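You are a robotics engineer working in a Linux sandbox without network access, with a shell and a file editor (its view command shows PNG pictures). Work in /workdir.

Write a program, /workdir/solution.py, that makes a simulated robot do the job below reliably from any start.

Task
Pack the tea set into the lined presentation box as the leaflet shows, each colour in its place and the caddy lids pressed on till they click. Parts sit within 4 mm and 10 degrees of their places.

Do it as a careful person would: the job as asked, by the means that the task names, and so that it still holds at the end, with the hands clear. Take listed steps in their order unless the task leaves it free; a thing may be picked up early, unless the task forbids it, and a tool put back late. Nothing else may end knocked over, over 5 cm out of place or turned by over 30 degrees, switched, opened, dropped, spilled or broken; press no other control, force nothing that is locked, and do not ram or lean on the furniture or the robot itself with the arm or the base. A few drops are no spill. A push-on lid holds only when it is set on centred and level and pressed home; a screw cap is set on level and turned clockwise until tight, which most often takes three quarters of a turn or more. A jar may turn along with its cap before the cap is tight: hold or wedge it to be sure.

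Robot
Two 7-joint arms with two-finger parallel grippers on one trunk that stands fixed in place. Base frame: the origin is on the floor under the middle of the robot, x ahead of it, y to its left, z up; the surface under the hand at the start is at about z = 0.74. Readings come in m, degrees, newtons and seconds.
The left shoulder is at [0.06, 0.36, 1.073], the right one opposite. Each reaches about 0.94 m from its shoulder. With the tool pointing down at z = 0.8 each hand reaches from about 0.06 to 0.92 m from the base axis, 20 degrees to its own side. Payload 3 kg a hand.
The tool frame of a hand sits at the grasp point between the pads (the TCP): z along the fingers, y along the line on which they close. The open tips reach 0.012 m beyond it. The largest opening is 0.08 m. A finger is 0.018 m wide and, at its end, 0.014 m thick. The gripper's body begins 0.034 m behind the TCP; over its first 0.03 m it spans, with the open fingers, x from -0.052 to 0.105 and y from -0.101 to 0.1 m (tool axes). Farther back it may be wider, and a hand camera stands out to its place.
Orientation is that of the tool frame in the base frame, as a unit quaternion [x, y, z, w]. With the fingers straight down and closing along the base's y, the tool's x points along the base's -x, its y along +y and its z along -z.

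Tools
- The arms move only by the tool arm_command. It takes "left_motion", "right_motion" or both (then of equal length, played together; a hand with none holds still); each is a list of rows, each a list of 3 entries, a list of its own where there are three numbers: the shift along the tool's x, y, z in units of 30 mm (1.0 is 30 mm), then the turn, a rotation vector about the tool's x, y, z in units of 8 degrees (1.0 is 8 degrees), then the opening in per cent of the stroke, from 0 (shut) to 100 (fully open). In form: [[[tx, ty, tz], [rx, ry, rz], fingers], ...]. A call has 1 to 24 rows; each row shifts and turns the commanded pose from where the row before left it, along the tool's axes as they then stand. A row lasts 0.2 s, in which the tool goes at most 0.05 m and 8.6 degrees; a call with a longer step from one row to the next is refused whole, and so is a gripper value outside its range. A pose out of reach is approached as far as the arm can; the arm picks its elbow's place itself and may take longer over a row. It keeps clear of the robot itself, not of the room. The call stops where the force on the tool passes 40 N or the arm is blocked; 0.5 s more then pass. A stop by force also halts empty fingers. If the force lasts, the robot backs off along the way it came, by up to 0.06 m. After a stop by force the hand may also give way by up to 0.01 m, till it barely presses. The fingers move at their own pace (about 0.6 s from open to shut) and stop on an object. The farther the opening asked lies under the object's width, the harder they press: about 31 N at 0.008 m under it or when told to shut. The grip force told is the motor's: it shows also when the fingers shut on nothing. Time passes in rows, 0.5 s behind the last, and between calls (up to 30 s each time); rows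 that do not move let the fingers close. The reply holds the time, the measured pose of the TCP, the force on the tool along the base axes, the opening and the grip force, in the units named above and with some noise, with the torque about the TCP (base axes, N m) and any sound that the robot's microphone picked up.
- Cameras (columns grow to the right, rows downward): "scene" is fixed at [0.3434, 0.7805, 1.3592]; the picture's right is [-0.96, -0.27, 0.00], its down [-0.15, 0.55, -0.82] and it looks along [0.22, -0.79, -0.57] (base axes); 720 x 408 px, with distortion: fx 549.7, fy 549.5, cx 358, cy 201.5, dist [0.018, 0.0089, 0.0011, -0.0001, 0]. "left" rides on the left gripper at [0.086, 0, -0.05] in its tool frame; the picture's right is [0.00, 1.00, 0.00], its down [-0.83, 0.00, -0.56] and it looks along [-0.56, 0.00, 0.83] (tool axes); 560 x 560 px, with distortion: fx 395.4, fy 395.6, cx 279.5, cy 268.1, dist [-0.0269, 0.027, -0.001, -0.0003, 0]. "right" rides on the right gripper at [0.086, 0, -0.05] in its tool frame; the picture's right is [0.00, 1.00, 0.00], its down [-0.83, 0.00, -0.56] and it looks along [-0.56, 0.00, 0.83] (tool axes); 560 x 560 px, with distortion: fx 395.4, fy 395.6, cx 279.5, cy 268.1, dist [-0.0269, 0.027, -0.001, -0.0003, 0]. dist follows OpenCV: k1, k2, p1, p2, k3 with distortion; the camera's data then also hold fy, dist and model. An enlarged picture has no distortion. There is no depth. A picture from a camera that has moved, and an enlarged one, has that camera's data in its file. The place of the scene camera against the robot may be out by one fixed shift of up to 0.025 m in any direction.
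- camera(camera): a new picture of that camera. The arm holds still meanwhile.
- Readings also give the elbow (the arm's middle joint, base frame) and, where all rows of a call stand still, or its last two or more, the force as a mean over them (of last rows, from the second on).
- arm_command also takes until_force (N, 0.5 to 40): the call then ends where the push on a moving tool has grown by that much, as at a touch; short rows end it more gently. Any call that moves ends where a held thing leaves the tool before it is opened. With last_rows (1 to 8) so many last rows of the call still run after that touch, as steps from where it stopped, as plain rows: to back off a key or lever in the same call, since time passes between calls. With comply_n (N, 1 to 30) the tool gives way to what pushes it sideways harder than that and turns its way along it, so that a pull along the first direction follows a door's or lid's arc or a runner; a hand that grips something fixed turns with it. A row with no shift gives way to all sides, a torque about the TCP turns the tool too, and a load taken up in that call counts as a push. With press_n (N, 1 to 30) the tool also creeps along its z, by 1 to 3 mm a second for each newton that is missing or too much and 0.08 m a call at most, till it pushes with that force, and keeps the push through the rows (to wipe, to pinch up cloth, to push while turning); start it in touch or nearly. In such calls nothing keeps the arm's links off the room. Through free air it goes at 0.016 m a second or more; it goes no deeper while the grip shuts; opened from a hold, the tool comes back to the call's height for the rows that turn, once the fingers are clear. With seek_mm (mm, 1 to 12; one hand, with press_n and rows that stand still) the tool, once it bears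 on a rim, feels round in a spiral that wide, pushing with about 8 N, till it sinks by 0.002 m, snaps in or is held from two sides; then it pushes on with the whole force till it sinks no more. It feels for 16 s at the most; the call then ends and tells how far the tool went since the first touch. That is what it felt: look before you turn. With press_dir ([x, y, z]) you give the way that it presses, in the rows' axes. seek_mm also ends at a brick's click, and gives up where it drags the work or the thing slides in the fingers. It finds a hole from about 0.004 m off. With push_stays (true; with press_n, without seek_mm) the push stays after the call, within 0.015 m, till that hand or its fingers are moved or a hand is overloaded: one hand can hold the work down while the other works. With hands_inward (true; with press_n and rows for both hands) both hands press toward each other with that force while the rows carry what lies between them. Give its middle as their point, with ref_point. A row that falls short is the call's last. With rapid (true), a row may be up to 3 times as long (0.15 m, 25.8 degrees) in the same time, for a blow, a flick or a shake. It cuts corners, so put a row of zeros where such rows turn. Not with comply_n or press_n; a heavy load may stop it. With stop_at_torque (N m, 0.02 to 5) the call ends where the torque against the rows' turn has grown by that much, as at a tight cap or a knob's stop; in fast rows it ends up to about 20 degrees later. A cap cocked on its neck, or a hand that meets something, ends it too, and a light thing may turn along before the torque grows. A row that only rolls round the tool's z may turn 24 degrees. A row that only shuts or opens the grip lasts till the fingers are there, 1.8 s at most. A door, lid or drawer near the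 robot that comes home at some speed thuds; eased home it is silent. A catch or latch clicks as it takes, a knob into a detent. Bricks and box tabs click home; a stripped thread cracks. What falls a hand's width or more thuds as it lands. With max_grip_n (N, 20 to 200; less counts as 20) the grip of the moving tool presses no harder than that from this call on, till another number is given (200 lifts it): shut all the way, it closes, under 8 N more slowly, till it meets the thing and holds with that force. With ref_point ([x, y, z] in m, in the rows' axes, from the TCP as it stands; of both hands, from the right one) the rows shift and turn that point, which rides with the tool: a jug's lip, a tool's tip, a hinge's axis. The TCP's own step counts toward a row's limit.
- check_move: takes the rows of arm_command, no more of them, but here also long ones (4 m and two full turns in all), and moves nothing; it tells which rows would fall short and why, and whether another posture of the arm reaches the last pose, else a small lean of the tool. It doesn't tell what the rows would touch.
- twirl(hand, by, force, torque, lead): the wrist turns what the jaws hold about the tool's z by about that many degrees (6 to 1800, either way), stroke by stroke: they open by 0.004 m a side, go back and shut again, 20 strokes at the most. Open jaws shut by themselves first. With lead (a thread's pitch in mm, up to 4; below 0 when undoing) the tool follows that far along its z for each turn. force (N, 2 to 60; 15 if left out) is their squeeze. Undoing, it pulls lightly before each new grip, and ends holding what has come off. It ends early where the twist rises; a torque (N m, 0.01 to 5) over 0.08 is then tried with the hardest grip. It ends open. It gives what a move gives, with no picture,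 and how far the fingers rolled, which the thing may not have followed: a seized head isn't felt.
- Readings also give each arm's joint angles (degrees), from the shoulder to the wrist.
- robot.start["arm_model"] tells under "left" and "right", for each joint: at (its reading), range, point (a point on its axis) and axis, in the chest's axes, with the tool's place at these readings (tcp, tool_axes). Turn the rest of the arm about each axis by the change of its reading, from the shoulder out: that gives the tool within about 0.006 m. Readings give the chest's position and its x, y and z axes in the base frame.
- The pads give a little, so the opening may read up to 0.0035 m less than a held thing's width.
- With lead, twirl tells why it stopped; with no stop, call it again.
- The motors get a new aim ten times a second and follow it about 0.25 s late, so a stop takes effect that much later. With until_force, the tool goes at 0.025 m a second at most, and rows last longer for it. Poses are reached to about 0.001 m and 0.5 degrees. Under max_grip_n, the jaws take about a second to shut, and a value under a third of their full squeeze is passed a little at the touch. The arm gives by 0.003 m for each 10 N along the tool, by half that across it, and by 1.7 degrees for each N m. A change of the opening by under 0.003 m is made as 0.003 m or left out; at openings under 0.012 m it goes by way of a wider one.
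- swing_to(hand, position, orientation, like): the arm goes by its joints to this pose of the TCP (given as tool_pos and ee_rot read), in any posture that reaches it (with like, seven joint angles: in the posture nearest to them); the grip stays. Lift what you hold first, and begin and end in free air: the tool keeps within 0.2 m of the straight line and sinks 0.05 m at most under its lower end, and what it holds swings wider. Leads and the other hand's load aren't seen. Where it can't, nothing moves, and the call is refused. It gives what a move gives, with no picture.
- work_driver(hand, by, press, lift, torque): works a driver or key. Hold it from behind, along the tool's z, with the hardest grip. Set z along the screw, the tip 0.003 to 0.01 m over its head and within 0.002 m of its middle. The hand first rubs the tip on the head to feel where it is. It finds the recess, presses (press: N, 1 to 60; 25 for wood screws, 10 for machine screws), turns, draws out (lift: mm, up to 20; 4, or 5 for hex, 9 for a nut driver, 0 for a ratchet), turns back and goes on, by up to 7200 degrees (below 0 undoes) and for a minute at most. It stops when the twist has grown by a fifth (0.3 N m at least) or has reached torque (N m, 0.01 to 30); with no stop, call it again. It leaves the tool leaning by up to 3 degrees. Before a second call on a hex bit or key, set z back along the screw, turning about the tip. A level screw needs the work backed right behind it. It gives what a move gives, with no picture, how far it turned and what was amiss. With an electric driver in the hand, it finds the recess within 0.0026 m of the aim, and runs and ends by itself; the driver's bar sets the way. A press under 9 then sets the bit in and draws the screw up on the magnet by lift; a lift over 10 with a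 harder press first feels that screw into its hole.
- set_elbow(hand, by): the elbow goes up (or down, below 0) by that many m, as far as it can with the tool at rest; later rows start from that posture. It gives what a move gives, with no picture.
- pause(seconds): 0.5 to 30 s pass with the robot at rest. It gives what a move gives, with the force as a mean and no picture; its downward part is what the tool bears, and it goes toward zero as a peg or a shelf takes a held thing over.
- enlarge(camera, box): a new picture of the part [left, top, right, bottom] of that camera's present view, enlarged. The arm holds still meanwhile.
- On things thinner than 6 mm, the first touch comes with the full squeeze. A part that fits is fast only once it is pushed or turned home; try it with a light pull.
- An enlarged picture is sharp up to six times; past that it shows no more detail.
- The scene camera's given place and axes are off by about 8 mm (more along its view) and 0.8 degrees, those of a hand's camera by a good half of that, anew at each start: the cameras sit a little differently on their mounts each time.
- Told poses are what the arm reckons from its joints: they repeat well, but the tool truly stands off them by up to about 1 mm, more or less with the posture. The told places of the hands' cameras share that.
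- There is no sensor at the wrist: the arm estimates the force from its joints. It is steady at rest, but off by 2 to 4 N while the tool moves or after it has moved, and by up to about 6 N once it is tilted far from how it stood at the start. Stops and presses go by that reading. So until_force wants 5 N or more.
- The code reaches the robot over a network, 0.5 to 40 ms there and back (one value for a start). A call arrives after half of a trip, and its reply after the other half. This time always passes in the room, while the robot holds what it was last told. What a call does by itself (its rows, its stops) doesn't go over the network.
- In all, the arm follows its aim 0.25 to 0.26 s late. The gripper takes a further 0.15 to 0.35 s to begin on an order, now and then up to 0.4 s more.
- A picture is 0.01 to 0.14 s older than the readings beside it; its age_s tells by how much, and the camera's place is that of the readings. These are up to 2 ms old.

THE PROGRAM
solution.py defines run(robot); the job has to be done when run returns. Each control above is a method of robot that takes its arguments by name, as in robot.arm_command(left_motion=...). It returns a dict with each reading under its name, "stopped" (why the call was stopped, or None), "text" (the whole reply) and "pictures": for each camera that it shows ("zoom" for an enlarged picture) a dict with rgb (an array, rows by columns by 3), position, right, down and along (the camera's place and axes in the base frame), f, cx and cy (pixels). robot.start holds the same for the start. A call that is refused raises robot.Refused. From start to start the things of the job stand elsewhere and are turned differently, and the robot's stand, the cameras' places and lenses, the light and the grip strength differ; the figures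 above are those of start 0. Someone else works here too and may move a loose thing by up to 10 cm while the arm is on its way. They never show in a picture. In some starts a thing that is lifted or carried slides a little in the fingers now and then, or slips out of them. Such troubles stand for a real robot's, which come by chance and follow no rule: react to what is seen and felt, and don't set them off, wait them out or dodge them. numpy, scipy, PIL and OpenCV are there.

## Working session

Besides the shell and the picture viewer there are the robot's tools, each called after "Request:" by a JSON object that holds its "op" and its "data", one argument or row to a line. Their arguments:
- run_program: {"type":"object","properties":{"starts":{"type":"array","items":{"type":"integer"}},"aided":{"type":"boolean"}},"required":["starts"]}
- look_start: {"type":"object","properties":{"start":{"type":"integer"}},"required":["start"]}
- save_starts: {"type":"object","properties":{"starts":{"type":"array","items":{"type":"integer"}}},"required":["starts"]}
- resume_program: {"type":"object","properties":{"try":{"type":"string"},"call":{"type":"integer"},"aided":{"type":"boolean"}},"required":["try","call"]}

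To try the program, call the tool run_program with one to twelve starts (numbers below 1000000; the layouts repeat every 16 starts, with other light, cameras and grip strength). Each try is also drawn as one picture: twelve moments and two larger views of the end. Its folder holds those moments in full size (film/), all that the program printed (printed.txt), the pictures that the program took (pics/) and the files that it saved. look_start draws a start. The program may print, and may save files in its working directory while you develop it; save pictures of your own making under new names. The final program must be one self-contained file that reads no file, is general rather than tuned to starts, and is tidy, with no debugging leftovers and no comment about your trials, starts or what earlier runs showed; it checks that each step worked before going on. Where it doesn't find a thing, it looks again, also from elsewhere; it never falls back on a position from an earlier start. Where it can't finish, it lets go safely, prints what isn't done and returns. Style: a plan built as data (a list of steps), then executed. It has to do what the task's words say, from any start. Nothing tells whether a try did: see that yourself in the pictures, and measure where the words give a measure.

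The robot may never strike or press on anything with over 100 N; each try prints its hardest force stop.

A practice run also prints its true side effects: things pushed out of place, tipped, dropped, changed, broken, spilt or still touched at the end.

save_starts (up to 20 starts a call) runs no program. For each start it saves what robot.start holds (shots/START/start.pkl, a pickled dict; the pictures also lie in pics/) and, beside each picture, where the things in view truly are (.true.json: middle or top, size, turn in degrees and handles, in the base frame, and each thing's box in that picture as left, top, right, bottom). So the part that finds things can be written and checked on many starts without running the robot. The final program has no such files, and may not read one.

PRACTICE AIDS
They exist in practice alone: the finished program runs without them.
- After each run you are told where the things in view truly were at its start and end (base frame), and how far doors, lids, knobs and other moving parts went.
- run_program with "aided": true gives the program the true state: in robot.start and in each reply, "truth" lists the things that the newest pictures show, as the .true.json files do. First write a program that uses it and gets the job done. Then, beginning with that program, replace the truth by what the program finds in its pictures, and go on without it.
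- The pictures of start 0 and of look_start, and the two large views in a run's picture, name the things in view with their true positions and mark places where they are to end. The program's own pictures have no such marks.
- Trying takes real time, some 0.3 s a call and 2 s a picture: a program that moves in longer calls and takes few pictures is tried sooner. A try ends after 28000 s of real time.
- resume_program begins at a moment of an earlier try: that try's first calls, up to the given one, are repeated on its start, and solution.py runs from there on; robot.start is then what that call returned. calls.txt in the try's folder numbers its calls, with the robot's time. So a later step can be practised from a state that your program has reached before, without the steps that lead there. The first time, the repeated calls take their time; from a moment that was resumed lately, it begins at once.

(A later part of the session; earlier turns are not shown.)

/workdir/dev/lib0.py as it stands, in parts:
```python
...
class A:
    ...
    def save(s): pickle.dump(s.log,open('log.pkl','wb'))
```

View /workdir/dev/a.png

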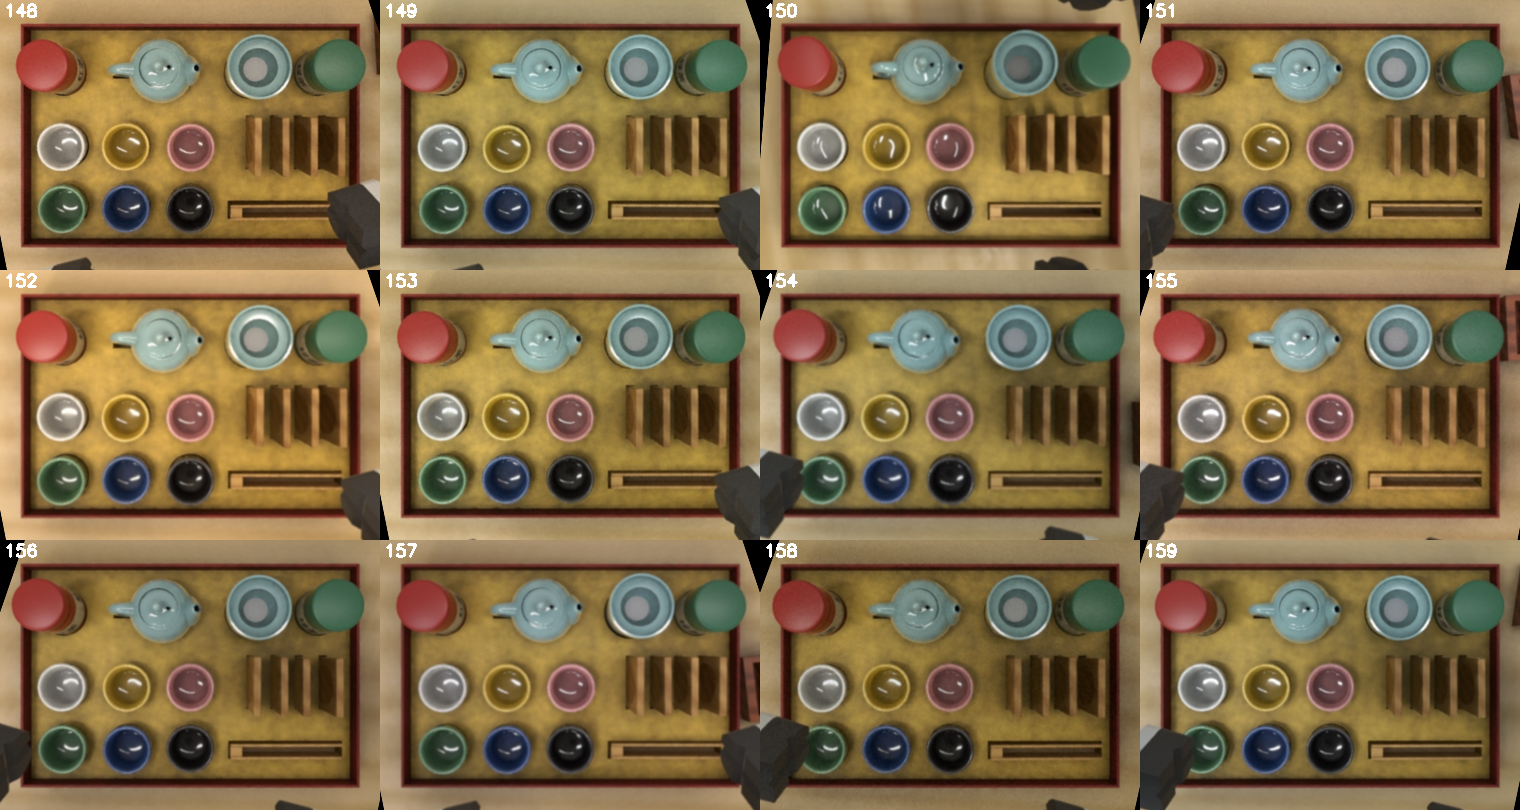

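Request:
{"op": "run_program", "data": {
  "starts": [142,140,160,161,162,163,164,165,166,167,168,169],
  "aided": false
}}

```text
start 142: the program ran to its end; ended at 729 s after 369 calls; force stops 0; side effects: none; picture: runs/039_start142/film.png
truly, at the start (base frame, m): lined presentation box middle [0.629, -0.042, 0.759], turned -88.0 degrees; tasting cup middle [0.9, 0.225, 0.754], turned -108.0 degrees; tasting cup middle [0.455, 0.079, 0.754], turned 102.0 degrees; tasting cup middle [0.382, 0.257, 0.754], turned 27.0 degrees; tasting cup middle [0.571, 0.178, 0.754], turned -89.0 degrees; tasting cup middle [0.655, 0.178, 0.754], turned 142.0 degrees; tasting cup middle [0.374, 0.127, 0.754], turned -45.0 degrees; little teapot middle [0.76, 0.236, 0.765], turned -28.0 degrees; little teapot lid middle [0.644, 0.253, 0.754], turned -17.0 degrees; sharing pitcher middle [0.797, 0.009, 0.764], turned 179.0 degrees; tea strainer middle [0.79, -0.107, 0.75], turned 90.0 degrees; sample caddy middle [0.574, -0.333, 0.765], turned 112.0 degrees; sample caddy middle [0.496, -0.321, 0.765], turned -62.0 degrees; cup coaster middle [0.735, -0.304, 0.772], turned -92.0 degrees; cup coaster middle [0.734, -0.329, 0.772], turned -92.0 degrees; cup coaster middle [0.734, -0.354, 0.772], turned -92.0 degrees
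truly, at the end (base frame, m): lined presentation box middle [0.629, -0.041, 0.759], turned -88.0 degrees; tasting cup middle [0.613, 0.085, 0.764], turned 144.0 degrees; tasting cup middle [0.615, 0.023, 0.764], turned 128.0 degrees; tasting cup middle [0.618, -0.041, 0.764], turned 24.0 degrees; tasting cup middle [0.551, 0.084, 0.764], turned 173.0 degrees; tasting cup middle [0.552, 0.02, 0.764], turned 168.0 degrees; tasting cup middle [0.554, -0.043, 0.764], turned 17.0 degrees; little teapot middle [0.692, -0.003, 0.775], turned -90.0 degrees; little teapot lid middle [0.691, -0.01, 0.804], turned -88.0 degrees; sharing pitcher middle [0.694, -0.102, 0.774], turned 180.0 degrees; tea strainer middle [0.694, -0.102, 0.796], turned 90.0 degrees; sample caddy middle [0.69, 0.091, 0.775], turned 54.0 degrees; sample caddy middle [0.696, -0.17, 0.775], turned -62.0 degrees; cup coaster middle [0.622, -0.104, 0.777], turned -89.0 degrees; cup coaster middle [0.624, -0.178, 0.777], turned -89.0 degrees; cup coaster middle [0.622, -0.128, 0.777], turned 92.0 degrees
the pot lid could not be gripped
The tea set is packed.

start 140: the program ran to its end; ended at 625 s after 335 calls; force stops 0; side effects: none; picture: runs/039_start140/film.png
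truly, at the start (base frame, m): lined presentation box middle [0.63, 0.0, 0.759], turned -90.0 degrees; tasting cup middle [0.502, 0.267, 0.754], turned -40.0 degrees; tasting cup middle [0.459, 0.074, 0.754], turned -174.0 degrees; tasting cup middle [0.944, 0.287, 0.754], turned 158.0 degrees; tasting cup middle [0.589, 0.321, 0.754], turned 36.0 degrees; tasting cup middle [0.584, 0.231, 0.754], turned -118.0 degrees; tasting cup middle [0.672, 0.234, 0.754], turned 77.0 degrees; little teapot middle [0.794, 0.202, 0.765], turned -93.0 degrees; little teapot lid middle [0.812, 0.119, 0.754], turned -175.0 degrees; sharing pitcher middle [0.785, -0.147, 0.764], turned 99.0 degrees; tea strainer middle [0.796, -0.004, 0.75], turned 80.0 degrees; sample caddy middle [0.42, -0.01, 0.765], turned 52.0 degrees; sample caddy middle [0.411, -0.317, 0.765], turned -62.0 degrees; cup coaster middle [0.656, -0.267, 0.772], turned -104.0 degrees; cup coaster middle [0.65, -0.292, 0.772], turned -104.0 degrees; cup coaster middle [0.644, -0.316, 0.772], turned -104.0 degrees
truly, at the end (base frame, m): lined presentation box middle [0.63, 0.0, 0.759], turned -90.0 degrees; tasting cup middle [0.619, 0.127, 0.764], turned -129.0 degrees; tasting cup middle [0.618, 0.064, 0.764], turned 175.0 degrees; tasting cup middle [0.619, 0.0, 0.764], turned -92.0 degrees; tasting cup middle [0.556, 0.063, 0.764], turned -124.0 degrees; tasting cup middle [0.555, 0.0, 0.764], turned 171.0 degrees; little teapot middle [0.695, 0.033, 0.776], turned -92.0 degrees; little teapot lid middle [0.694, 0.026, 0.805], turned -90.0 degrees; sharing pitcher middle [0.694, -0.062, 0.774], turned -179.0 degrees; tea strainer middle [0.694, -0.061, 0.796], turned 80.0 degrees; sample caddy middle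 [0.695, -0.131, 0.775], turned -12.0 degrees; cup coaster middle [0.621, -0.087, 0.777], turned -90.0 degrees; cup coaster middle [0.622, -0.113, 0.777], turned -90.0 degrees; cup coaster middle [0.621, -0.137, 0.777], turned -90.0 degrees; bamboo tea scoop middle [0.552, -0.099, 0.76], turned -89.0 degrees; sample caddy lid middle [0.695, 0.131, 0.804], turned 65.0 degrees
The tea set is packed.

start 160: the program ran to its end; ended at 691 s after 364 calls; force stops 0; side effects: none; picture: runs/039_start160/film.png
truly, at the start (base frame, m): lined presentation box middle [0.685, 0.054, 0.759], turned -89.0 degrees; tasting cup middle [0.455, 0.055, 0.754], turned -105.0 degrees; tasting cup middle [0.586, 0.304, 0.754], turned 178.0 degrees; tasting cup middle [0.669, 0.342, 0.754], turned 99.0 degrees; tasting cup middle [0.427, 0.256, 0.754], turned 124.0 degrees; tasting cup middle [0.764, 0.277, 0.754], turned 84.0 degrees; tasting cup middle [0.528, -0.057, 0.754], turned 176.0 degrees; little teapot middle [0.863, 0.344, 0.765], turned -167.0 degrees; little teapot lid middle [0.846, 0.232, 0.754], turned 108.0 degrees; sharing pitcher middle [0.844, 0.125, 0.764], turned -174.0 degrees; tea strainer middle [0.85, 0.01, 0.75], turned 90.0 degrees; sample caddy middle [0.477, -0.299, 0.765], turned -88.0 degrees; sample caddy middle [0.553, -0.298, 0.765], turned 145.0 degrees; cup coaster middle [0.75, -0.175, 0.772], turned -80.0 degrees; cup coaster middle [0.755, -0.199, 0.772], turned -80.0 degrees; cup coaster middle [0.759, -0.224, 0.772], turned -80.0 degrees
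truly, at the end (base frame, m): lined presentation box middle [0.685, 0.054, 0.759], turned -89.0 degrees; tasting cup middle [0.672, 0.182, 0.764], turned -109.0 degrees; tasting cup middle [0.673, 0.118, 0.764], turned 140.0 degrees; tasting cup middle [0.674, 0.053, 0.764], turned 90.0 degrees; tasting cup middle [0.61, 0.18, 0.764], turned -115.0 degrees; tasting cup middle [0.611, 0.116, 0.764], turned 130.0 degrees; tasting cup middle [0.612, 0.053, 0.764], turned -133.0 degrees; little teapot middle [0.749, 0.089, 0.775], turned -90.0 degrees; little teapot lid middle [0.75, 0.082, 0.804], turned -91.0 degrees; sharing pitcher middle [0.75, -0.007, 0.774], turned -180.0 degrees; tea strainer middle [0.75, -0.006, 0.796], turned -9.0 degrees; sample caddy middle [0.747, 0.185, 0.775], turned -27.0 degrees; sample caddy middle [0.752, -0.076, 0.775], turned 86.0 degrees; cup coaster middle [0.679, -0.008, 0.777], turned -89.0 degrees; cup coaster middle [0.68, -0.058, 0.777], turned -89.0 degrees; cup coaster middle [0.679, -0.033, 0.777], turned 91.0 degrees
The tea set is packed.

start 161: the program ran to its end; ended at 634 s after 340 calls; force stops 0; side effects: none; picture: runs/039_start161/film.png
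truly, at the start (base frame, m): lined presentation box middle [0.691, 0.045, 0.759], turned -90.0 degrees; tasting cup middle [0.522, 0.086, 0.754], turned 163.0 degrees; tasting cup middle [0.499, 0.341, 0.754], turned -54.0 degrees; tasting cup middle [0.704, 0.351, 0.754], turned 114.0 degrees; tasting cup middle [0.462, 0.185, 0.754], turned -92.0 degrees; tasting cup middle [0.786, 0.268, 0.754], turned -27.0 degrees; tasting cup middle [0.489, -0.053, 0.754], turned -126.0 degrees; little teapot middle [0.9, 0.34, 0.765], turned 135.0 degrees; little teapot lid middle [0.573, 0.297, 0.754], turned -94.0 degrees; sharing pitcher middle [0.847, 0.149, 0.764], turned 173.0 degrees; tea strainer middle [0.905, -0.248, 0.75], turned 47.0 degrees; sample caddy middle [0.618, -0.22, 0.765], turned -74.0 degrees; sample caddy middle [0.474, -0.277, 0.765], turned -169.0 degrees; cup coaster middle [0.769, -0.222, 0.772], turned -102.0 degrees; cup coaster middle [0.763, -0.246, 0.772], turned -102.0 degrees; cup coaster middle [0.758, -0.271, 0.772], turned -102.0 degrees
truly, at the end (base frame, m): lined presentation box middle [0.692, 0.045, 0.759], turned -91.0 degrees; tasting cup middle [0.681, 0.173, 0.764], turned -108.0 degrees; tasting cup middle [0.68, 0.109, 0.764], turned -65.0 degrees; tasting cup middle [0.681, 0.045, 0.764], turned 123.0 degrees; tasting cup middle [0.619, 0.174, 0.764], turned -133.0 degrees; tasting cup middle [0.619, 0.111, 0.764], turned -33.0 degrees; tasting cup middle [0.618, 0.046, 0.764], turned -137.0 degrees; little teapot middle [0.755, 0.078, 0.775], turned -90.0 degrees; little teapot lid middle [0.753, 0.072, 0.805], turned -90.0 degrees; sharing pitcher middle [0.757, -0.017, 0.774], turned -180.0 degrees; tea strainer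 middle [0.758, -0.016, 0.796], turned -8.0 degrees; sample caddy middle [0.756, 0.175, 0.775], turned -94.0 degrees; sample caddy middle [0.755, -0.087, 0.775], turned -109.0 degrees; cup coaster middle [0.683, -0.017, 0.777], turned -91.0 degrees; cup coaster middle [0.681, -0.091, 0.777], turned -91.0 degrees; cup coaster middle [0.683, -0.042, 0.777], turned 89.0 degrees
The tea set is packed.

start 162: the program ran to its end; ended at 666 s after 346 calls; force stops 0; side effects: none; picture: runs/039_start162/film.png
truly, at the start (base frame, m): lined presentation box middle [0.68, 0.05, 0.759], turned -90.0 degrees; tasting cup middle [0.689, 0.34, 0.754], turned 94.0 degrees; tasting cup middle [0.505, 0.306, 0.754], turned -113.0 degrees; tasting cup middle [0.775, 0.286, 0.754], turned -105.0 degrees; tasting cup middle [0.518, 0.079, 0.754], turned -142.0 degrees; tasting cup middle [0.415, 0.092, 0.754], turned 156.0 degrees; tasting cup middle [0.695, 0.264, 0.754], turned 92.0 degrees; little teapot middle [0.906, 0.369, 0.765], turned -5.0 degrees; little teapot lid middle [0.631, 0.278, 0.754], turned -13.0 degrees; sharing pitcher middle [0.843, 0.133, 0.764], turned -179.0 degrees; tea strainer middle [0.839, -0.002, 0.75], turned 94.0 degrees; sample caddy middle [0.655, -0.185, 0.765], turned -140.0 degrees; sample caddy middle [0.635, -0.278, 0.765], turned 103.0 degrees; cup coaster middle [0.748, -0.201, 0.772], turned -83.0 degrees; cup coaster middle [0.751, -0.226, 0.772], turned -83.0 degrees; cup coaster middle [0.754, -0.251, 0.772], turned -83.0 degrees
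truly, at the end (base frame, m): lined presentation box middle [0.68, 0.05, 0.759], turned -90.0 degrees; tasting cup middle [0.668, 0.179, 0.764], turned 4.0 degrees; tasting cup middle [0.668, 0.113, 0.764], turned -123.0 degrees; tasting cup middle [0.668, 0.05, 0.764], turned -95.0 degrees; tasting cup middle [0.606, 0.178, 0.764], turned 178.0 degrees; tasting cup middle [0.606, 0.115, 0.764], turned 150.0 degrees; tasting cup middle [0.606, 0.05, 0.764], turned 52.0 degrees; little teapot middle [0.744, 0.085, 0.775], turned -90.0 degrees; little teapot lid middle [0.743, 0.079, 0.804], turned -88.0 degrees; sharing pitcher middle [0.744, -0.012, 0.774], turned 180.0 degrees; tea strainer middle [0.744, -0.012, 0.796], turned -16.0 degrees; sample caddy middle [0.743, 0.18, 0.775], turned -160.0 degrees; sample caddy middle [0.745, -0.08, 0.775], turned 53.0 degrees; cup coaster middle [0.673, -0.087, 0.777], turned -90.0 degrees; cup coaster middle [0.672, -0.011, 0.777], turned -90.0 degrees; cup coaster middle [0.672, -0.036, 0.777], turned 90.0 degrees
The tea set is packed.

start 163: the program ran to its end; ended at 719 s after 375 calls; force stops 0; side effects: none; picture: runs/039_start163/film.png
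truly, at the start (base frame, m): lined presentation box middle [0.669, -0.047, 0.759], turned -87.0 degrees; tasting cup middle [0.457, -0.072, 0.754], turned 173.0 degrees; tasting cup middle [0.574, 0.202, 0.754], turned -26.0 degrees; tasting cup middle [0.655, 0.27, 0.754], turned -70.0 degrees; tasting cup middle [0.748, 0.218, 0.754], turned 89.0 degrees; tasting cup middle [0.674, 0.188, 0.754], turned -155.0 degrees; little teapot middle [0.937, 0.239, 0.765], turned -105.0 degrees; little teapot lid middle [0.791, 0.283, 0.754], turned 109.0 degrees; sharing pitcher middle [0.846, -0.185, 0.764], turned 89.0 degrees; tea strainer middle [0.846, -0.088, 0.75], turned 87.0 degrees; sample caddy middle [0.611, -0.327, 0.765], turned -88.0 degrees; sample caddy middle [0.427, -0.235, 0.765], turned 52.0 degrees; cup coaster middle [0.779, -0.283, 0.772], turned -82.0 degrees; cup coaster middle [0.782, -0.308, 0.772], turned -82.0 degrees; cup coaster middle [0.786, -0.332, 0.772], turned -82.0 degrees; cup coaster middle [0.79, -0.357, 0.772], turned -82.0 degrees
truly, at the end (base frame, m): lined presentation box middle [0.669, -0.047, 0.759], turned -87.0 degrees; tasting cup middle [0.651, 0.081, 0.764], turned -24.0 degrees; tasting cup middle [0.653, 0.016, 0.764], turned 156.0 degrees; tasting cup middle [0.658, -0.048, 0.764], turned -23.0 degrees; tasting cup middle [0.588, 0.077, 0.764], turned -107.0 degrees; tasting cup middle [0.592, 0.013, 0.764], turned 86.0 degrees; tasting cup middle [0.595, -0.051, 0.764], turned -177.0 degrees; little teapot middle [0.732, -0.01, 0.775], turned -87.0 degrees; little teapot lid middle [0.733, -0.016, 0.804], turned -89.0 degrees; sharing pitcher middle [0.737, -0.105, 0.774], turned -176.0 degrees; tea strainer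 middle [0.737, -0.106, 0.796], turned -38.0 degrees; sample caddy middle [0.727, 0.088, 0.775], turned -31.0 degrees; sample caddy middle [0.741, -0.174, 0.775], turned 41.0 degrees; cup coaster middle [0.668, -0.159, 0.777], turned -87.0 degrees; cup coaster middle [0.665, -0.109, 0.777], turned -87.0 degrees; cup coaster middle [0.669, -0.184, 0.777], turned -87.0 degrees
the green caddy could not be gripped
The tea set is packed.

start 164: the program ran to its end; ended at 780 s after 391 calls; force stops 0; side effects: none; picture: runs/039_start164/film.png
truly, at the start (base frame, m): lined presentation box middle [0.68, 0.05, 0.759], turned -90.0 degrees; tasting cup middle [0.646, 0.359, 0.754], turned 33.0 degrees; tasting cup middle [0.433, 0.246, 0.754], turned -170.0 degrees; tasting cup middle [0.732, 0.35, 0.754], turned -136.0 degrees; tasting cup middle [0.522, 0.268, 0.754], turned 161.0 degrees; tasting cup middle [0.838, 0.199, 0.754], turned 70.0 degrees; tasting cup middle [0.457, 0.081, 0.754], turned -158.0 degrees; little teapot middle [0.834, 0.305, 0.765], turned -75.0 degrees; little teapot lid middle [0.939, 0.351, 0.754], turned -95.0 degrees; sharing pitcher middle [0.845, 0.097, 0.764], turned 7.0 degrees; tea strainer middle [0.84, -0.009, 0.75], turned 99.0 degrees; sample caddy middle [0.7, -0.244, 0.765], turned -176.0 degrees; sample caddy middle [0.81, -0.315, 0.765], turned 179.0 degrees; cup coaster middle [0.78, -0.171, 0.772], turned -87.0 degrees; cup coaster middle [0.782, -0.196, 0.772], turned -87.0 degrees; cup coaster middle [0.783, -0.221, 0.772], turned -87.0 degrees
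truly, at the end (base frame, m): lined presentation box middle [0.68, 0.05, 0.759], turned -90.0 degrees; tasting cup middle [0.667, 0.179, 0.764], turned -56.0 degrees; tasting cup middle [0.668, 0.114, 0.764], turned -95.0 degrees; tasting cup middle [0.669, 0.05, 0.764], turned -146.0 degrees; tasting cup middle [0.606, 0.178, 0.764], turned 121.0 degrees; tasting cup middle [0.606, 0.114, 0.764], turned 55.0 degrees; tasting cup middle [0.605, 0.05, 0.764], turned -153.0 degrees; little teapot middle [0.744, 0.085, 0.775], turned -90.0 degrees; little teapot lid middle [0.746, 0.077, 0.804], turned -90.0 degrees; sharing pitcher middle [0.745, -0.012, 0.774], turned -179.0 degrees; tea strainer middle [0.745, -0.012, 0.796], turned 3.0 degrees; sample caddy middle [0.744, 0.181, 0.775], turned -176.0 degrees; sample caddy middle [0.745, -0.081, 0.775], turned -141.0 degrees; cup coaster middle [0.672, -0.011, 0.777], turned -90.0 degrees; cup coaster middle [0.672, -0.087, 0.777], turned -90.0 degrees; cup coaster middle [0.672, -0.036, 0.777], turned -90.0 degrees
the strainer slipped out of the fingers
The tea set is packed.

start 165: the program ran to its end; ended at 727 s after 384 calls; force stops 0; side effects: none; picture: runs/039_start165/film.png
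truly, at the start (base frame, m): lined presentation box middle [0.63, 0.0, 0.759], turned -90.0 degrees; tasting cup middle [0.413, 0.175, 0.754], turned 46.0 degrees; tasting cup middle [0.631, 0.303, 0.754], turned -153.0 degrees; tasting cup middle [0.704, 0.211, 0.754], turned 93.0 degrees; tasting cup middle [0.536, 0.266, 0.754], turned -164.0 degrees; tasting cup middle [0.864, 0.298, 0.754], turned 134.0 degrees; tasting cup middle [0.402, 0.26, 0.754], turned -12.0 degrees; little teapot middle [0.73, 0.307, 0.765], turned -61.0 degrees; little teapot lid middle [0.785, 0.093, 0.754], turned -92.0 degrees; sharing pitcher middle [0.799, 0.034, 0.764], turned 179.0 degrees; tea strainer middle [0.794, -0.141, 0.75], turned 77.0 degrees; sample caddy middle [0.406, -0.151, 0.765], turned 160.0 degrees; sample caddy middle [0.437, -0.074, 0.765], turned -118.0 degrees; cup coaster middle [0.708, -0.235, 0.772], turned -95.0 degrees; cup coaster middle [0.706, -0.26, 0.772], turned -95.0 degrees; cup coaster middle [0.704, -0.284, 0.772], turned -95.0 degrees
truly, at the end (base frame, m): lined presentation box middle [0.63, 0.0, 0.759], turned -90.0 degrees; tasting cup middle [0.618, 0.128, 0.764], turned -38.0 degrees; tasting cup middle [0.618, 0.064, 0.764], turned -174.0 degrees; tasting cup middle [0.618, 0.0, 0.764], turned 113.0 degrees; tasting cup middle [0.556, 0.128, 0.764], turned 157.0 degrees; tasting cup middle [0.557, 0.064, 0.764], turned -72.0 degrees; tasting cup middle [0.556, 0.0, 0.764], turned 57.0 degrees; little teapot middle [0.695, 0.035, 0.775], turned -90.0 degrees; little teapot lid middle [0.693, 0.028, 0.804], turned -87.0 degrees; sharing pitcher middle [0.695, -0.063, 0.774], turned 179.0 degrees; tea strainer middle [0.695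, -0.062, 0.796], turned 96.0 degrees; sample caddy middle [0.695, 0.132, 0.775], turned 100.0 degrees; sample caddy middle [0.695, -0.131, 0.775], turned -159.0 degrees; cup coaster middle [0.622, -0.137, 0.777], turned -90.0 degrees; bamboo tea scoop middle [0.552, -0.099, 0.76], turned -91.0 degrees; sample caddy lid middle [0.695, 0.132, 0.803], turned 37.0 degrees
the pitcher slipped out of the fingers
the green caddy slipped out of the fingers
the green cup could not be gripped
The tea set is packed.

start 166: the program ran to its end; ended at 642 s after 324 calls; force stops 0; side effects: none; picture: runs/039_start166/film.png
truly, at the start (base frame, m): lined presentation box middle [0.517, -0.06, 0.759], turned 170.0 degrees; tasting cup middle [0.673, 0.186, 0.754], turned 179.0 degrees; tasting cup middle [0.598, 0.149, 0.754], turned -173.0 degrees; tasting cup middle [0.509, 0.169, 0.754], turned 5.0 degrees; tasting cup middle [0.593, 0.222, 0.754], turned 165.0 degrees; tasting cup middle [0.78, -0.038, 0.754], turned -92.0 degrees; tasting cup middle [0.383, 0.176, 0.754], turned 37.0 degrees; little teapot middle [0.847, 0.235, 0.765], turned 55.0 degrees; little teapot lid middle [0.818, 0.042, 0.754], turned 76.0 degrees; sharing pitcher middle [0.77, 0.134, 0.764], turned -12.0 degrees; tea strainer middle [0.85, -0.09, 0.75], turned 90.0 degrees; sample caddy middle [0.545, -0.308, 0.765], turned 124.0 degrees; sample caddy middle [0.931, -0.357, 0.765], turned 51.0 degrees; cup coaster middle [0.815, -0.262, 0.772], turned -112.0 degrees; cup coaster middle [0.805, -0.285, 0.772], turned -112.0 degrees; cup coaster middle [0.796, -0.309, 0.772], turned -112.0 degrees
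truly, at the end (base frame, m): lined presentation box middle [0.517, -0.06, 0.759], turned 170.0 degrees; tasting cup middle [0.645, -0.072, 0.764], turned 88.0 degrees; tasting cup middle [0.582, -0.061, 0.764], turned -129.0 degrees; tasting cup middle [0.519, -0.049, 0.764], turned -15.0 degrees; tasting cup middle [0.657, -0.011, 0.764], turned -126.0 degrees; tasting cup middle [0.594, 0.001, 0.764], turned -47.0 degrees; tasting cup middle [0.53, 0.013, 0.764], turned 107.0 degrees; little teapot middle [0.54, -0.129, 0.775], turned 169.0 degrees; sample caddy middle [0.634, -0.147, 0.775], turned 84.0 degrees; sample caddy middle [0.377, -0.1, 0.775], turned -99.0 degrees; bamboo tea scoop middle [0.434, 0.035, 0.76], turned 170.0 degrees; sample caddy lid middle [0.634, -0.147, 0.804], turned -72.0 degrees; sample caddy lid middle [0.377, -0.1, 0.804], turned -152.0 degrees; show cup middle [0.595, -0.5, 0.754], turned 90.0 degrees; show cup middle [0.595, -0.58, 0.754], turned 90.0 degrees; bud vase middle [0.675, -0.5, 0.78], turned 90.0 degrees
The tea set is packed.

start 167: the program ran to its end; ended at 650 s after 336 calls; force stops 0; side effects: none; picture: runs/039_start167/film.png
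truly, at the start (base frame, m): lined presentation box middle [0.632, -0.1, 0.759], turned -90.0 degrees; tasting cup middle [0.333, 0.086, 0.754], turned 46.0 degrees; tasting cup middle [0.586, 0.146, 0.754], turned -45.0 degrees; tasting cup middle [0.404, -0.011, 0.754], turned 11.0 degrees; tasting cup middle [0.475, 0.111, 0.754], turned 180.0 degrees; tasting cup middle [0.696, 0.122, 0.754], turned 116.0 degrees; tasting cup middle [0.46, -0.09, 0.754], turned -24.0 degrees; little teapot middle [0.837, 0.189, 0.765], turned 51.0 degrees; little teapot lid middle [0.782, 0.056, 0.754], turned -159.0 degrees; sharing pitcher middle [0.797, -0.03, 0.764], turned -73.0 degrees; tea strainer middle [0.465, -0.251, 0.75], turned 18.0 degrees; sample caddy middle [0.526, -0.386, 0.765], turned 170.0 degrees; sample caddy middle [0.391, -0.366, 0.765], turned -73.0 degrees; cup coaster middle [0.663, -0.31, 0.772], turned -81.0 degrees; cup coaster middle [0.667, -0.334, 0.772], turned -81.0 degrees; cup coaster middle [0.671, -0.359, 0.772], turned -81.0 degrees
truly, at the end (base frame, m): lined presentation box middle [0.632, -0.1, 0.759], turned -90.0 degrees; tasting cup middle [0.619, 0.028, 0.764], turned 96.0 degrees; tasting cup middle [0.62, -0.036, 0.764], turned -54.0 degrees; tasting cup middle [0.62, -0.1, 0.764], turned 2.0 degrees; tasting cup middle [0.557, 0.028, 0.764], turned 141.0 degrees; tasting cup middle [0.557, -0.036, 0.764], turned 147.0 degrees; tasting cup middle [0.557, -0.101, 0.764], turned -14.0 degrees; little teapot middle [0.697, -0.065, 0.776], turned -91.0 degrees; little teapot lid middle [0.696, -0.073, 0.805], turned -91.0 degrees; sharing pitcher middle [0.696, -0.162, 0.774], turned 180.0 degrees; tea strainer middle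 [0.696, -0.161, 0.796], turned 38.0 degrees; sample caddy middle [0.697, -0.231, 0.775], turned -97.0 degrees; cup coaster middle [0.625, -0.212, 0.777], turned -90.0 degrees; cup coaster middle [0.624, -0.162, 0.777], turned -90.0 degrees; cup coaster middle [0.625, -0.237, 0.777], turned -90.0 degrees; cup coaster middle [0.624, -0.187, 0.777], turned 91.0 degrees
The tea set is packed.

start 168: the program ran to its end; ended at 649 s after 340 calls; force stops 0; side effects: none; picture: runs/039_start168/film.png
truly, at the start (base frame, m): lined presentation box middle [0.63, 0.0, 0.759], turned -90.0 degrees; tasting cup middle [0.493, 0.304, 0.754], turned -120.0 degrees; tasting cup middle [0.578, 0.304, 0.754], turned 73.0 degrees; tasting cup middle [0.762, 0.274, 0.754], turned 110.0 degrees; tasting cup middle [0.39, 0.119, 0.754], turned 55.0 degrees; tasting cup middle [0.468, 0.116, 0.754], turned -104.0 degrees; tasting cup middle [0.582, 0.221, 0.754], turned -12.0 degrees; little teapot middle [0.853, 0.279, 0.765], turned -106.0 degrees; little teapot lid middle [0.69, 0.231, 0.754], turned 107.0 degrees; sharing pitcher middle [0.789, 0.038, 0.764], turned 160.0 degrees; tea strainer middle [0.8, -0.04, 0.75], turned 90.0 degrees; sample caddy middle [0.423, -0.014, 0.765], turned 62.0 degrees; sample caddy middle [0.374, -0.142, 0.765], turned 58.0 degrees; cup coaster middle [0.633, -0.253, 0.772], turned -92.0 degrees; cup coaster middle [0.632, -0.278, 0.772], turned -92.0 degrees; cup coaster middle [0.631, -0.303, 0.772], turned -92.0 degrees
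truly, at the end (base frame, m): lined presentation box middle [0.63, 0.001, 0.759], turned -90.0 degrees; tasting cup middle [0.618, 0.128, 0.764], turned -149.0 degrees; tasting cup middle [0.619, 0.064, 0.764], turned 53.0 degrees; tasting cup middle [0.618, 0.001, 0.764], turned 120.0 degrees; tasting cup middle [0.556, 0.129, 0.764], turned 55.0 degrees; tasting cup middle [0.558, 0.065, 0.764], turned -100.0 degrees; tasting cup middle [0.556, 0.0, 0.764], turned -42.0 degrees; little teapot middle [0.695, 0.035, 0.775], turned -89.0 degrees; little teapot lid middle [0.696, 0.028, 0.804], turned -91.0 degrees; sharing pitcher middle [0.694, -0.062, 0.774], turned 179.0 degrees; tea strainer middle [0.695, -0.061, 0.796], turned 4.0 degrees; sample caddy middle [0.695, 0.132, 0.775], turned 142.0 degrees; sample caddy middle [0.695, -0.13, 0.775], turned 107.0 degrees; cup coaster middle [0.623, -0.111, 0.777], turned -90.0 degrees; cup coaster middle [0.623, -0.061, 0.777], turned -90.0 degrees; cup coaster middle [0.622, -0.086, 0.777], turned -90.0 degrees
The tea set is packed.

start 169: the program ran to its end; ended at 612 s after 320 calls; force stops 0; side effects: none; picture: runs/039_start169/film.png
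truly, at the start (base frame, m): lined presentation box middle [0.63, 0.1, 0.759], turned -90.0 degrees; tasting cup middle [0.786, 0.153, 0.754], turned -27.0 degrees; tasting cup middle [0.384, 0.188, 0.754], turned 96.0 degrees; tasting cup middle [0.64, 0.398, 0.754], turned 132.0 degrees; tasting cup middle [0.409, 0.098, 0.754], turned -78.0 degrees; tasting cup middle [0.534, 0.335, 0.754], turned -140.0 degrees; tasting cup middle [0.69, 0.316, 0.754], turned -109.0 degrees; little teapot middle [0.826, 0.4, 0.765], turned 57.0 degrees; little teapot lid middle [0.462, 0.176, 0.754], turned -111.0 degrees; sharing pitcher middle [0.795, 0.251, 0.764], turned 165.0 degrees; tea strainer middle [0.858, -0.186, 0.75], turned -116.0 degrees; sample caddy middle [0.476, 0.02, 0.765], turned -88.0 degrees; sample caddy middle [0.511, -0.153, 0.765], turned -167.0 degrees; cup coaster middle [0.722, -0.146, 0.772], turned -98.0 degrees; cup coaster middle [0.719, -0.171, 0.772], turned -98.0 degrees; cup coaster middle [0.715, -0.196, 0.772], turned -98.0 degrees
truly, at the end (base frame, m): lined presentation box middle [0.63, 0.1, 0.759], turned -90.0 degrees; tasting cup middle [0.618, 0.229, 0.764], turned 33.0 degrees; tasting cup middle [0.619, 0.164, 0.764], turned 131.0 degrees; tasting cup middle [0.619, 0.101, 0.764], turned 142.0 degrees; tasting cup middle [0.557, 0.229, 0.764], turned -118.0 degrees; tasting cup middle [0.557, 0.165, 0.764], turned -135.0 degrees; tasting cup middle [0.556, 0.1, 0.764], turned 161.0 degrees; little teapot middle [0.694, 0.134, 0.775], turned -91.0 degrees; little teapot lid middle [0.694, 0.128, 0.806], turned -89.0 degrees; sharing pitcher middle [0.694, 0.038, 0.774], turned -180.0 degrees; tea strainer middle [0.695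, 0.039, 0.796], turned -116.0 degrees; sample caddy middle [0.695, 0.231, 0.775], turned -48.0 degrees; sample caddy middle [0.695, -0.03, 0.775], turned -107.0 degrees; cup coaster middle [0.621, 0.039, 0.777], turned -90.0 degrees; cup coaster middle [0.622, -0.009, 0.777], turned -90.0 degrees; cup coaster middle [0.622, -0.036, 0.777], turned -90.0 degrees
The tea set is packed.
```

```bash
cd /workdir/dev; export OMP_NUM_THREADS=1 OPENBLAS_NUM_THREADS=1; python3 end2.py 039
```

```text
039_start140 | red lid 0.85 [-1.4, 1.4, 0.5] -0 | green lid 0.71 [0.2, 0.6, 1.0] -0 | scoop 0.98 [0.7, -0.1, -0.5] 1
039_start142 | red lid 0.67 [-0.1, 0.5, -0.6] -0 | green lid 0.70 [-0.6, -0.5, 0.2] -0 | scoop 0.97 [0.1, -0.8, 0.7] 0
039_start160 | red lid 0.66 [-0.9, 0.9, -1.9] 0 | green lid 0.84 [0.3, 1.3, 0.3] 0 | scoop 0.99 [0.8, -0.4, -0.8] -1
039_start161 | red lid 0.70 [1.0, -0.6, 0.3] -0 | green lid 0.86 [-0.1, 1.3, 0.6] -0 | scoop 0.96 [-0.6, 0.3, 0.7] -0
039_start162 | red lid 0.80 [0.4, -0.3, 1.1] -0 | green lid 0.73 [-0.3, 0.7, 0.2] -0 | scoop 0.98 [0.0, -0.2, 1.1] -0
039_start163 | red lid 0.88 [-1.5, 1.3, 0.5] 0 | green lid 0.87 [-0.0, 1.2, 1.2] 0 | scoop 0.98 [1.1, -0.1, -0.9] -0
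039_start164 | red lid 0.66 [-0.2, 0.2, 0.3] -0 | green lid 0.85 [1.0, 1.0, 1.5] -0 | scoop 0.98 [0.3, -0.1, -0.5] 1
039_start165 | red lid 0.73 [-1.7, 0.9, -1.2] -0 | green lid 0.76 [-0.4, 0.7, 0.3] -0 | scoop 0.98 [0.3, -0.1, 0.1] -1
039_start166 | red lid 0.82 [-0.2, -0.0, 1.8] -0 | green lid 0.81 [-0.6, 0.3, 2.3] -0 | scoop 0.95 [0.4, -0.6, 0.7] -0
039_start167 | red lid 0.70 [-0.6, 0.8, 0.2] -0 | green lid 0.81 [-0.2, 0.4, 2.2] -0 | scoop 0.98 [1.6, -0.1, 0.2] -0
039_start168 | red lid 0.61 [-0.4, 0.1, 1.2] -0 | green lid 0.70 [-0.6, 0.6, 0.1] -0 | scoop 0.97 [-0.3, 0.5, 0.9] 0
039_start169 | red lid 0.78 [0.1, 1.3, 0.5] 0 | green lid 0.74 [0.9, 1.1, -1.5] 0 | scoop 0.99 [-0.1, -0.4, -1.5] 0
```

View /workdir/dev/a.png

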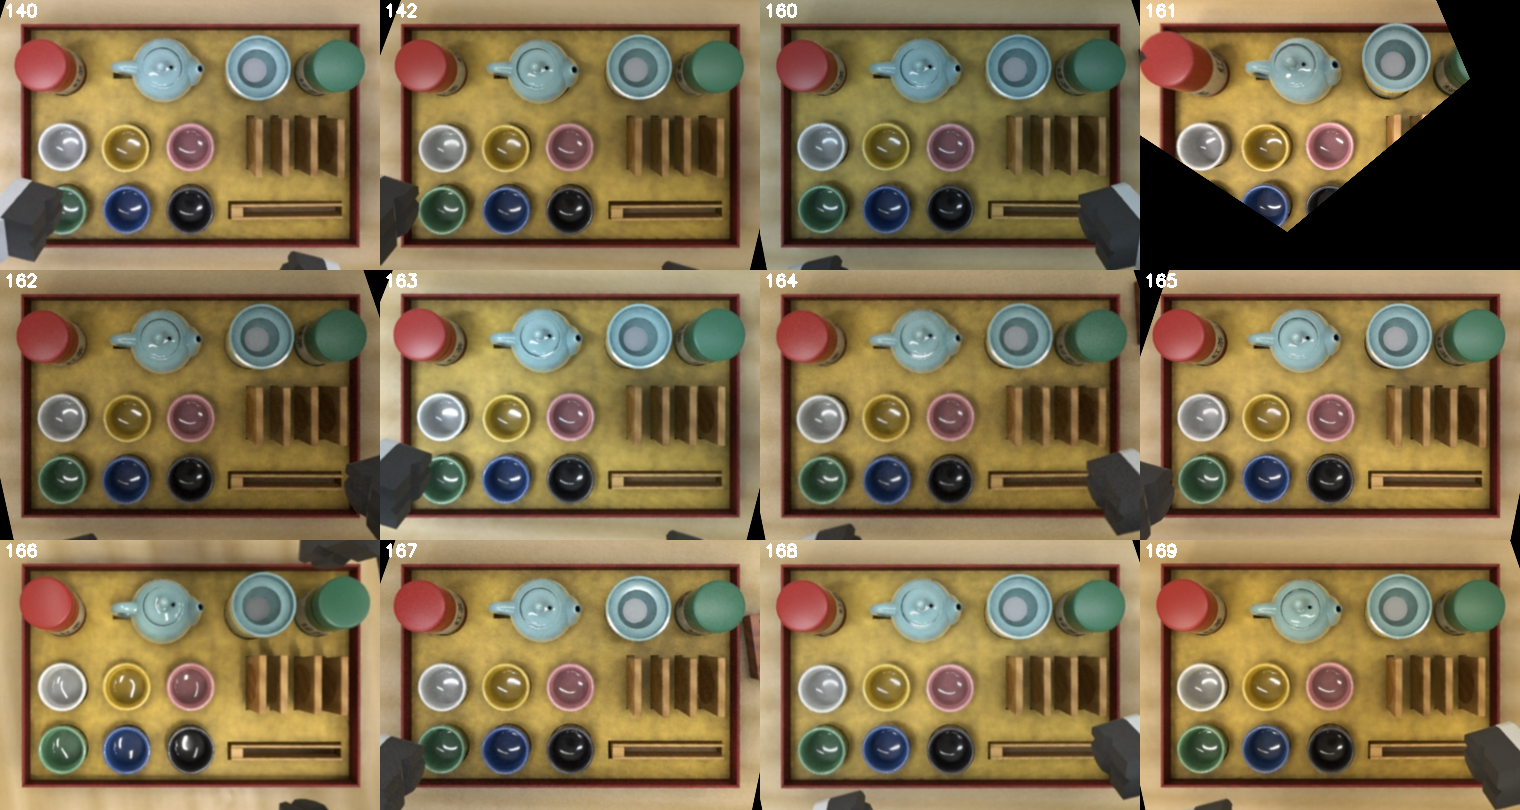

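```bash
cd /workdir && md5sum solution.py && wc -l solution.py && python3 -m py_compile solution.py && ls runs/039_start161 && tail -n 15 runs/039_start161/printed.txt; grep -n -i -E "truth|open\(|imwrite|pickle|\.save\(" solution.py | head
```

```text
fd09cbe3da69766829acad6cf648efa9  solution.py
2405 solution.py
calls.txt
film
film.png
pics
printed.txt
solution.py
The tea set is packed.
```

View /workdir/runs/039_start161/film.png

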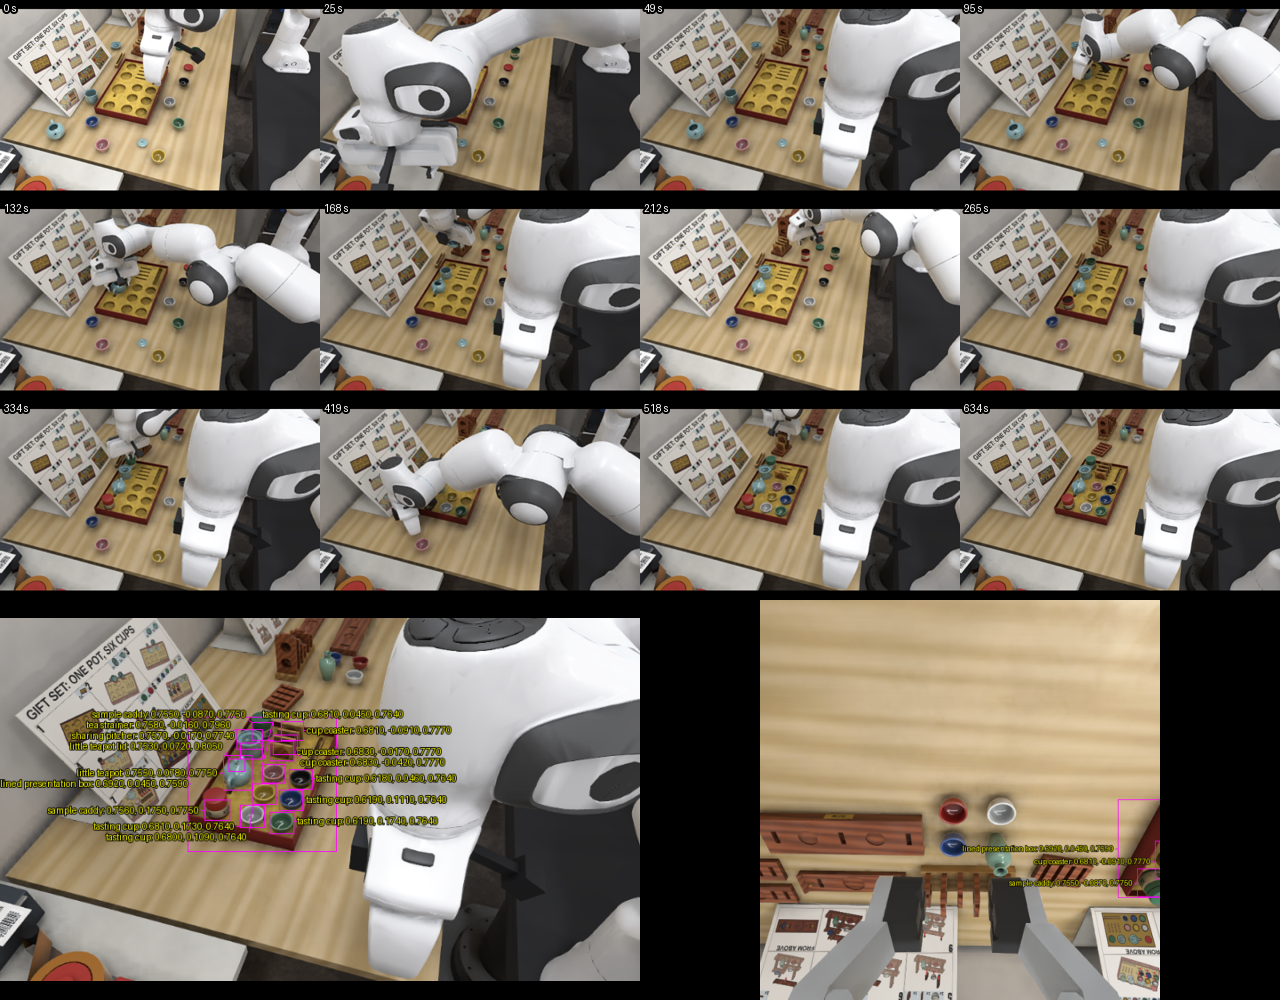

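```bash
cd /workdir && ls runs/039_start161/film | tail -n 5 && python3 - <<'E'
from PIL import Image
import glob
fs=sorted(glob.glob('runs/039_start161/film/*'))
print(fs)
ims=[f for f in fs if f.endswith(('.png','.jpg'))]
im=Image.open(ims[11] if len(ims)>11 else ims[-1]); print(im.size)
w,h=im.size
im.crop((int(w*.27),int(h*.15),int(w*.58),int(h*.68))).resize((1000,970),Image.LANCZOS).save('dev/final161.png')
E
```

```text
07_265s.png
08_334s.png
09_419s.png
10_518s.png
11_634s.png
['runs/039_start161/film/00_0s.png', 'runs/039_start161/film/01_25s.png', 'runs/039_start161/film/02_49s.png', 'runs/039_start161/film/03_95s.png', 'runs/039_start161/film/04_132s.png', 'runs/039_start161/film/05_168s.png', 'runs/039_start161/film/06_212s.png', 'runs/039_start161/film/07_265s.png', 'runs/039_start161/film/08_334s.png', 'runs/039_start161/film/09_419s.png', 'runs/039_start161/film/10_518s.png', 'runs/039_start161/film/11_634s.png']
(640, 400)
```

View /workdir/dev/final161.png

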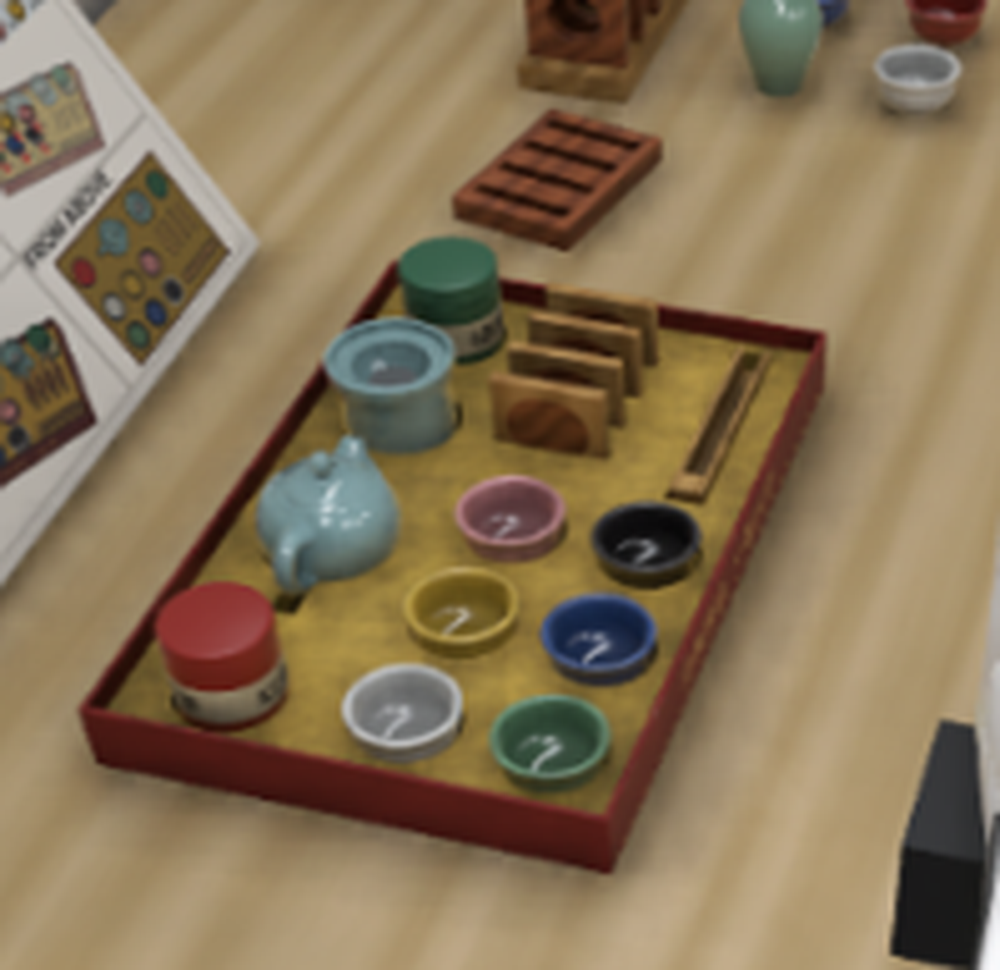

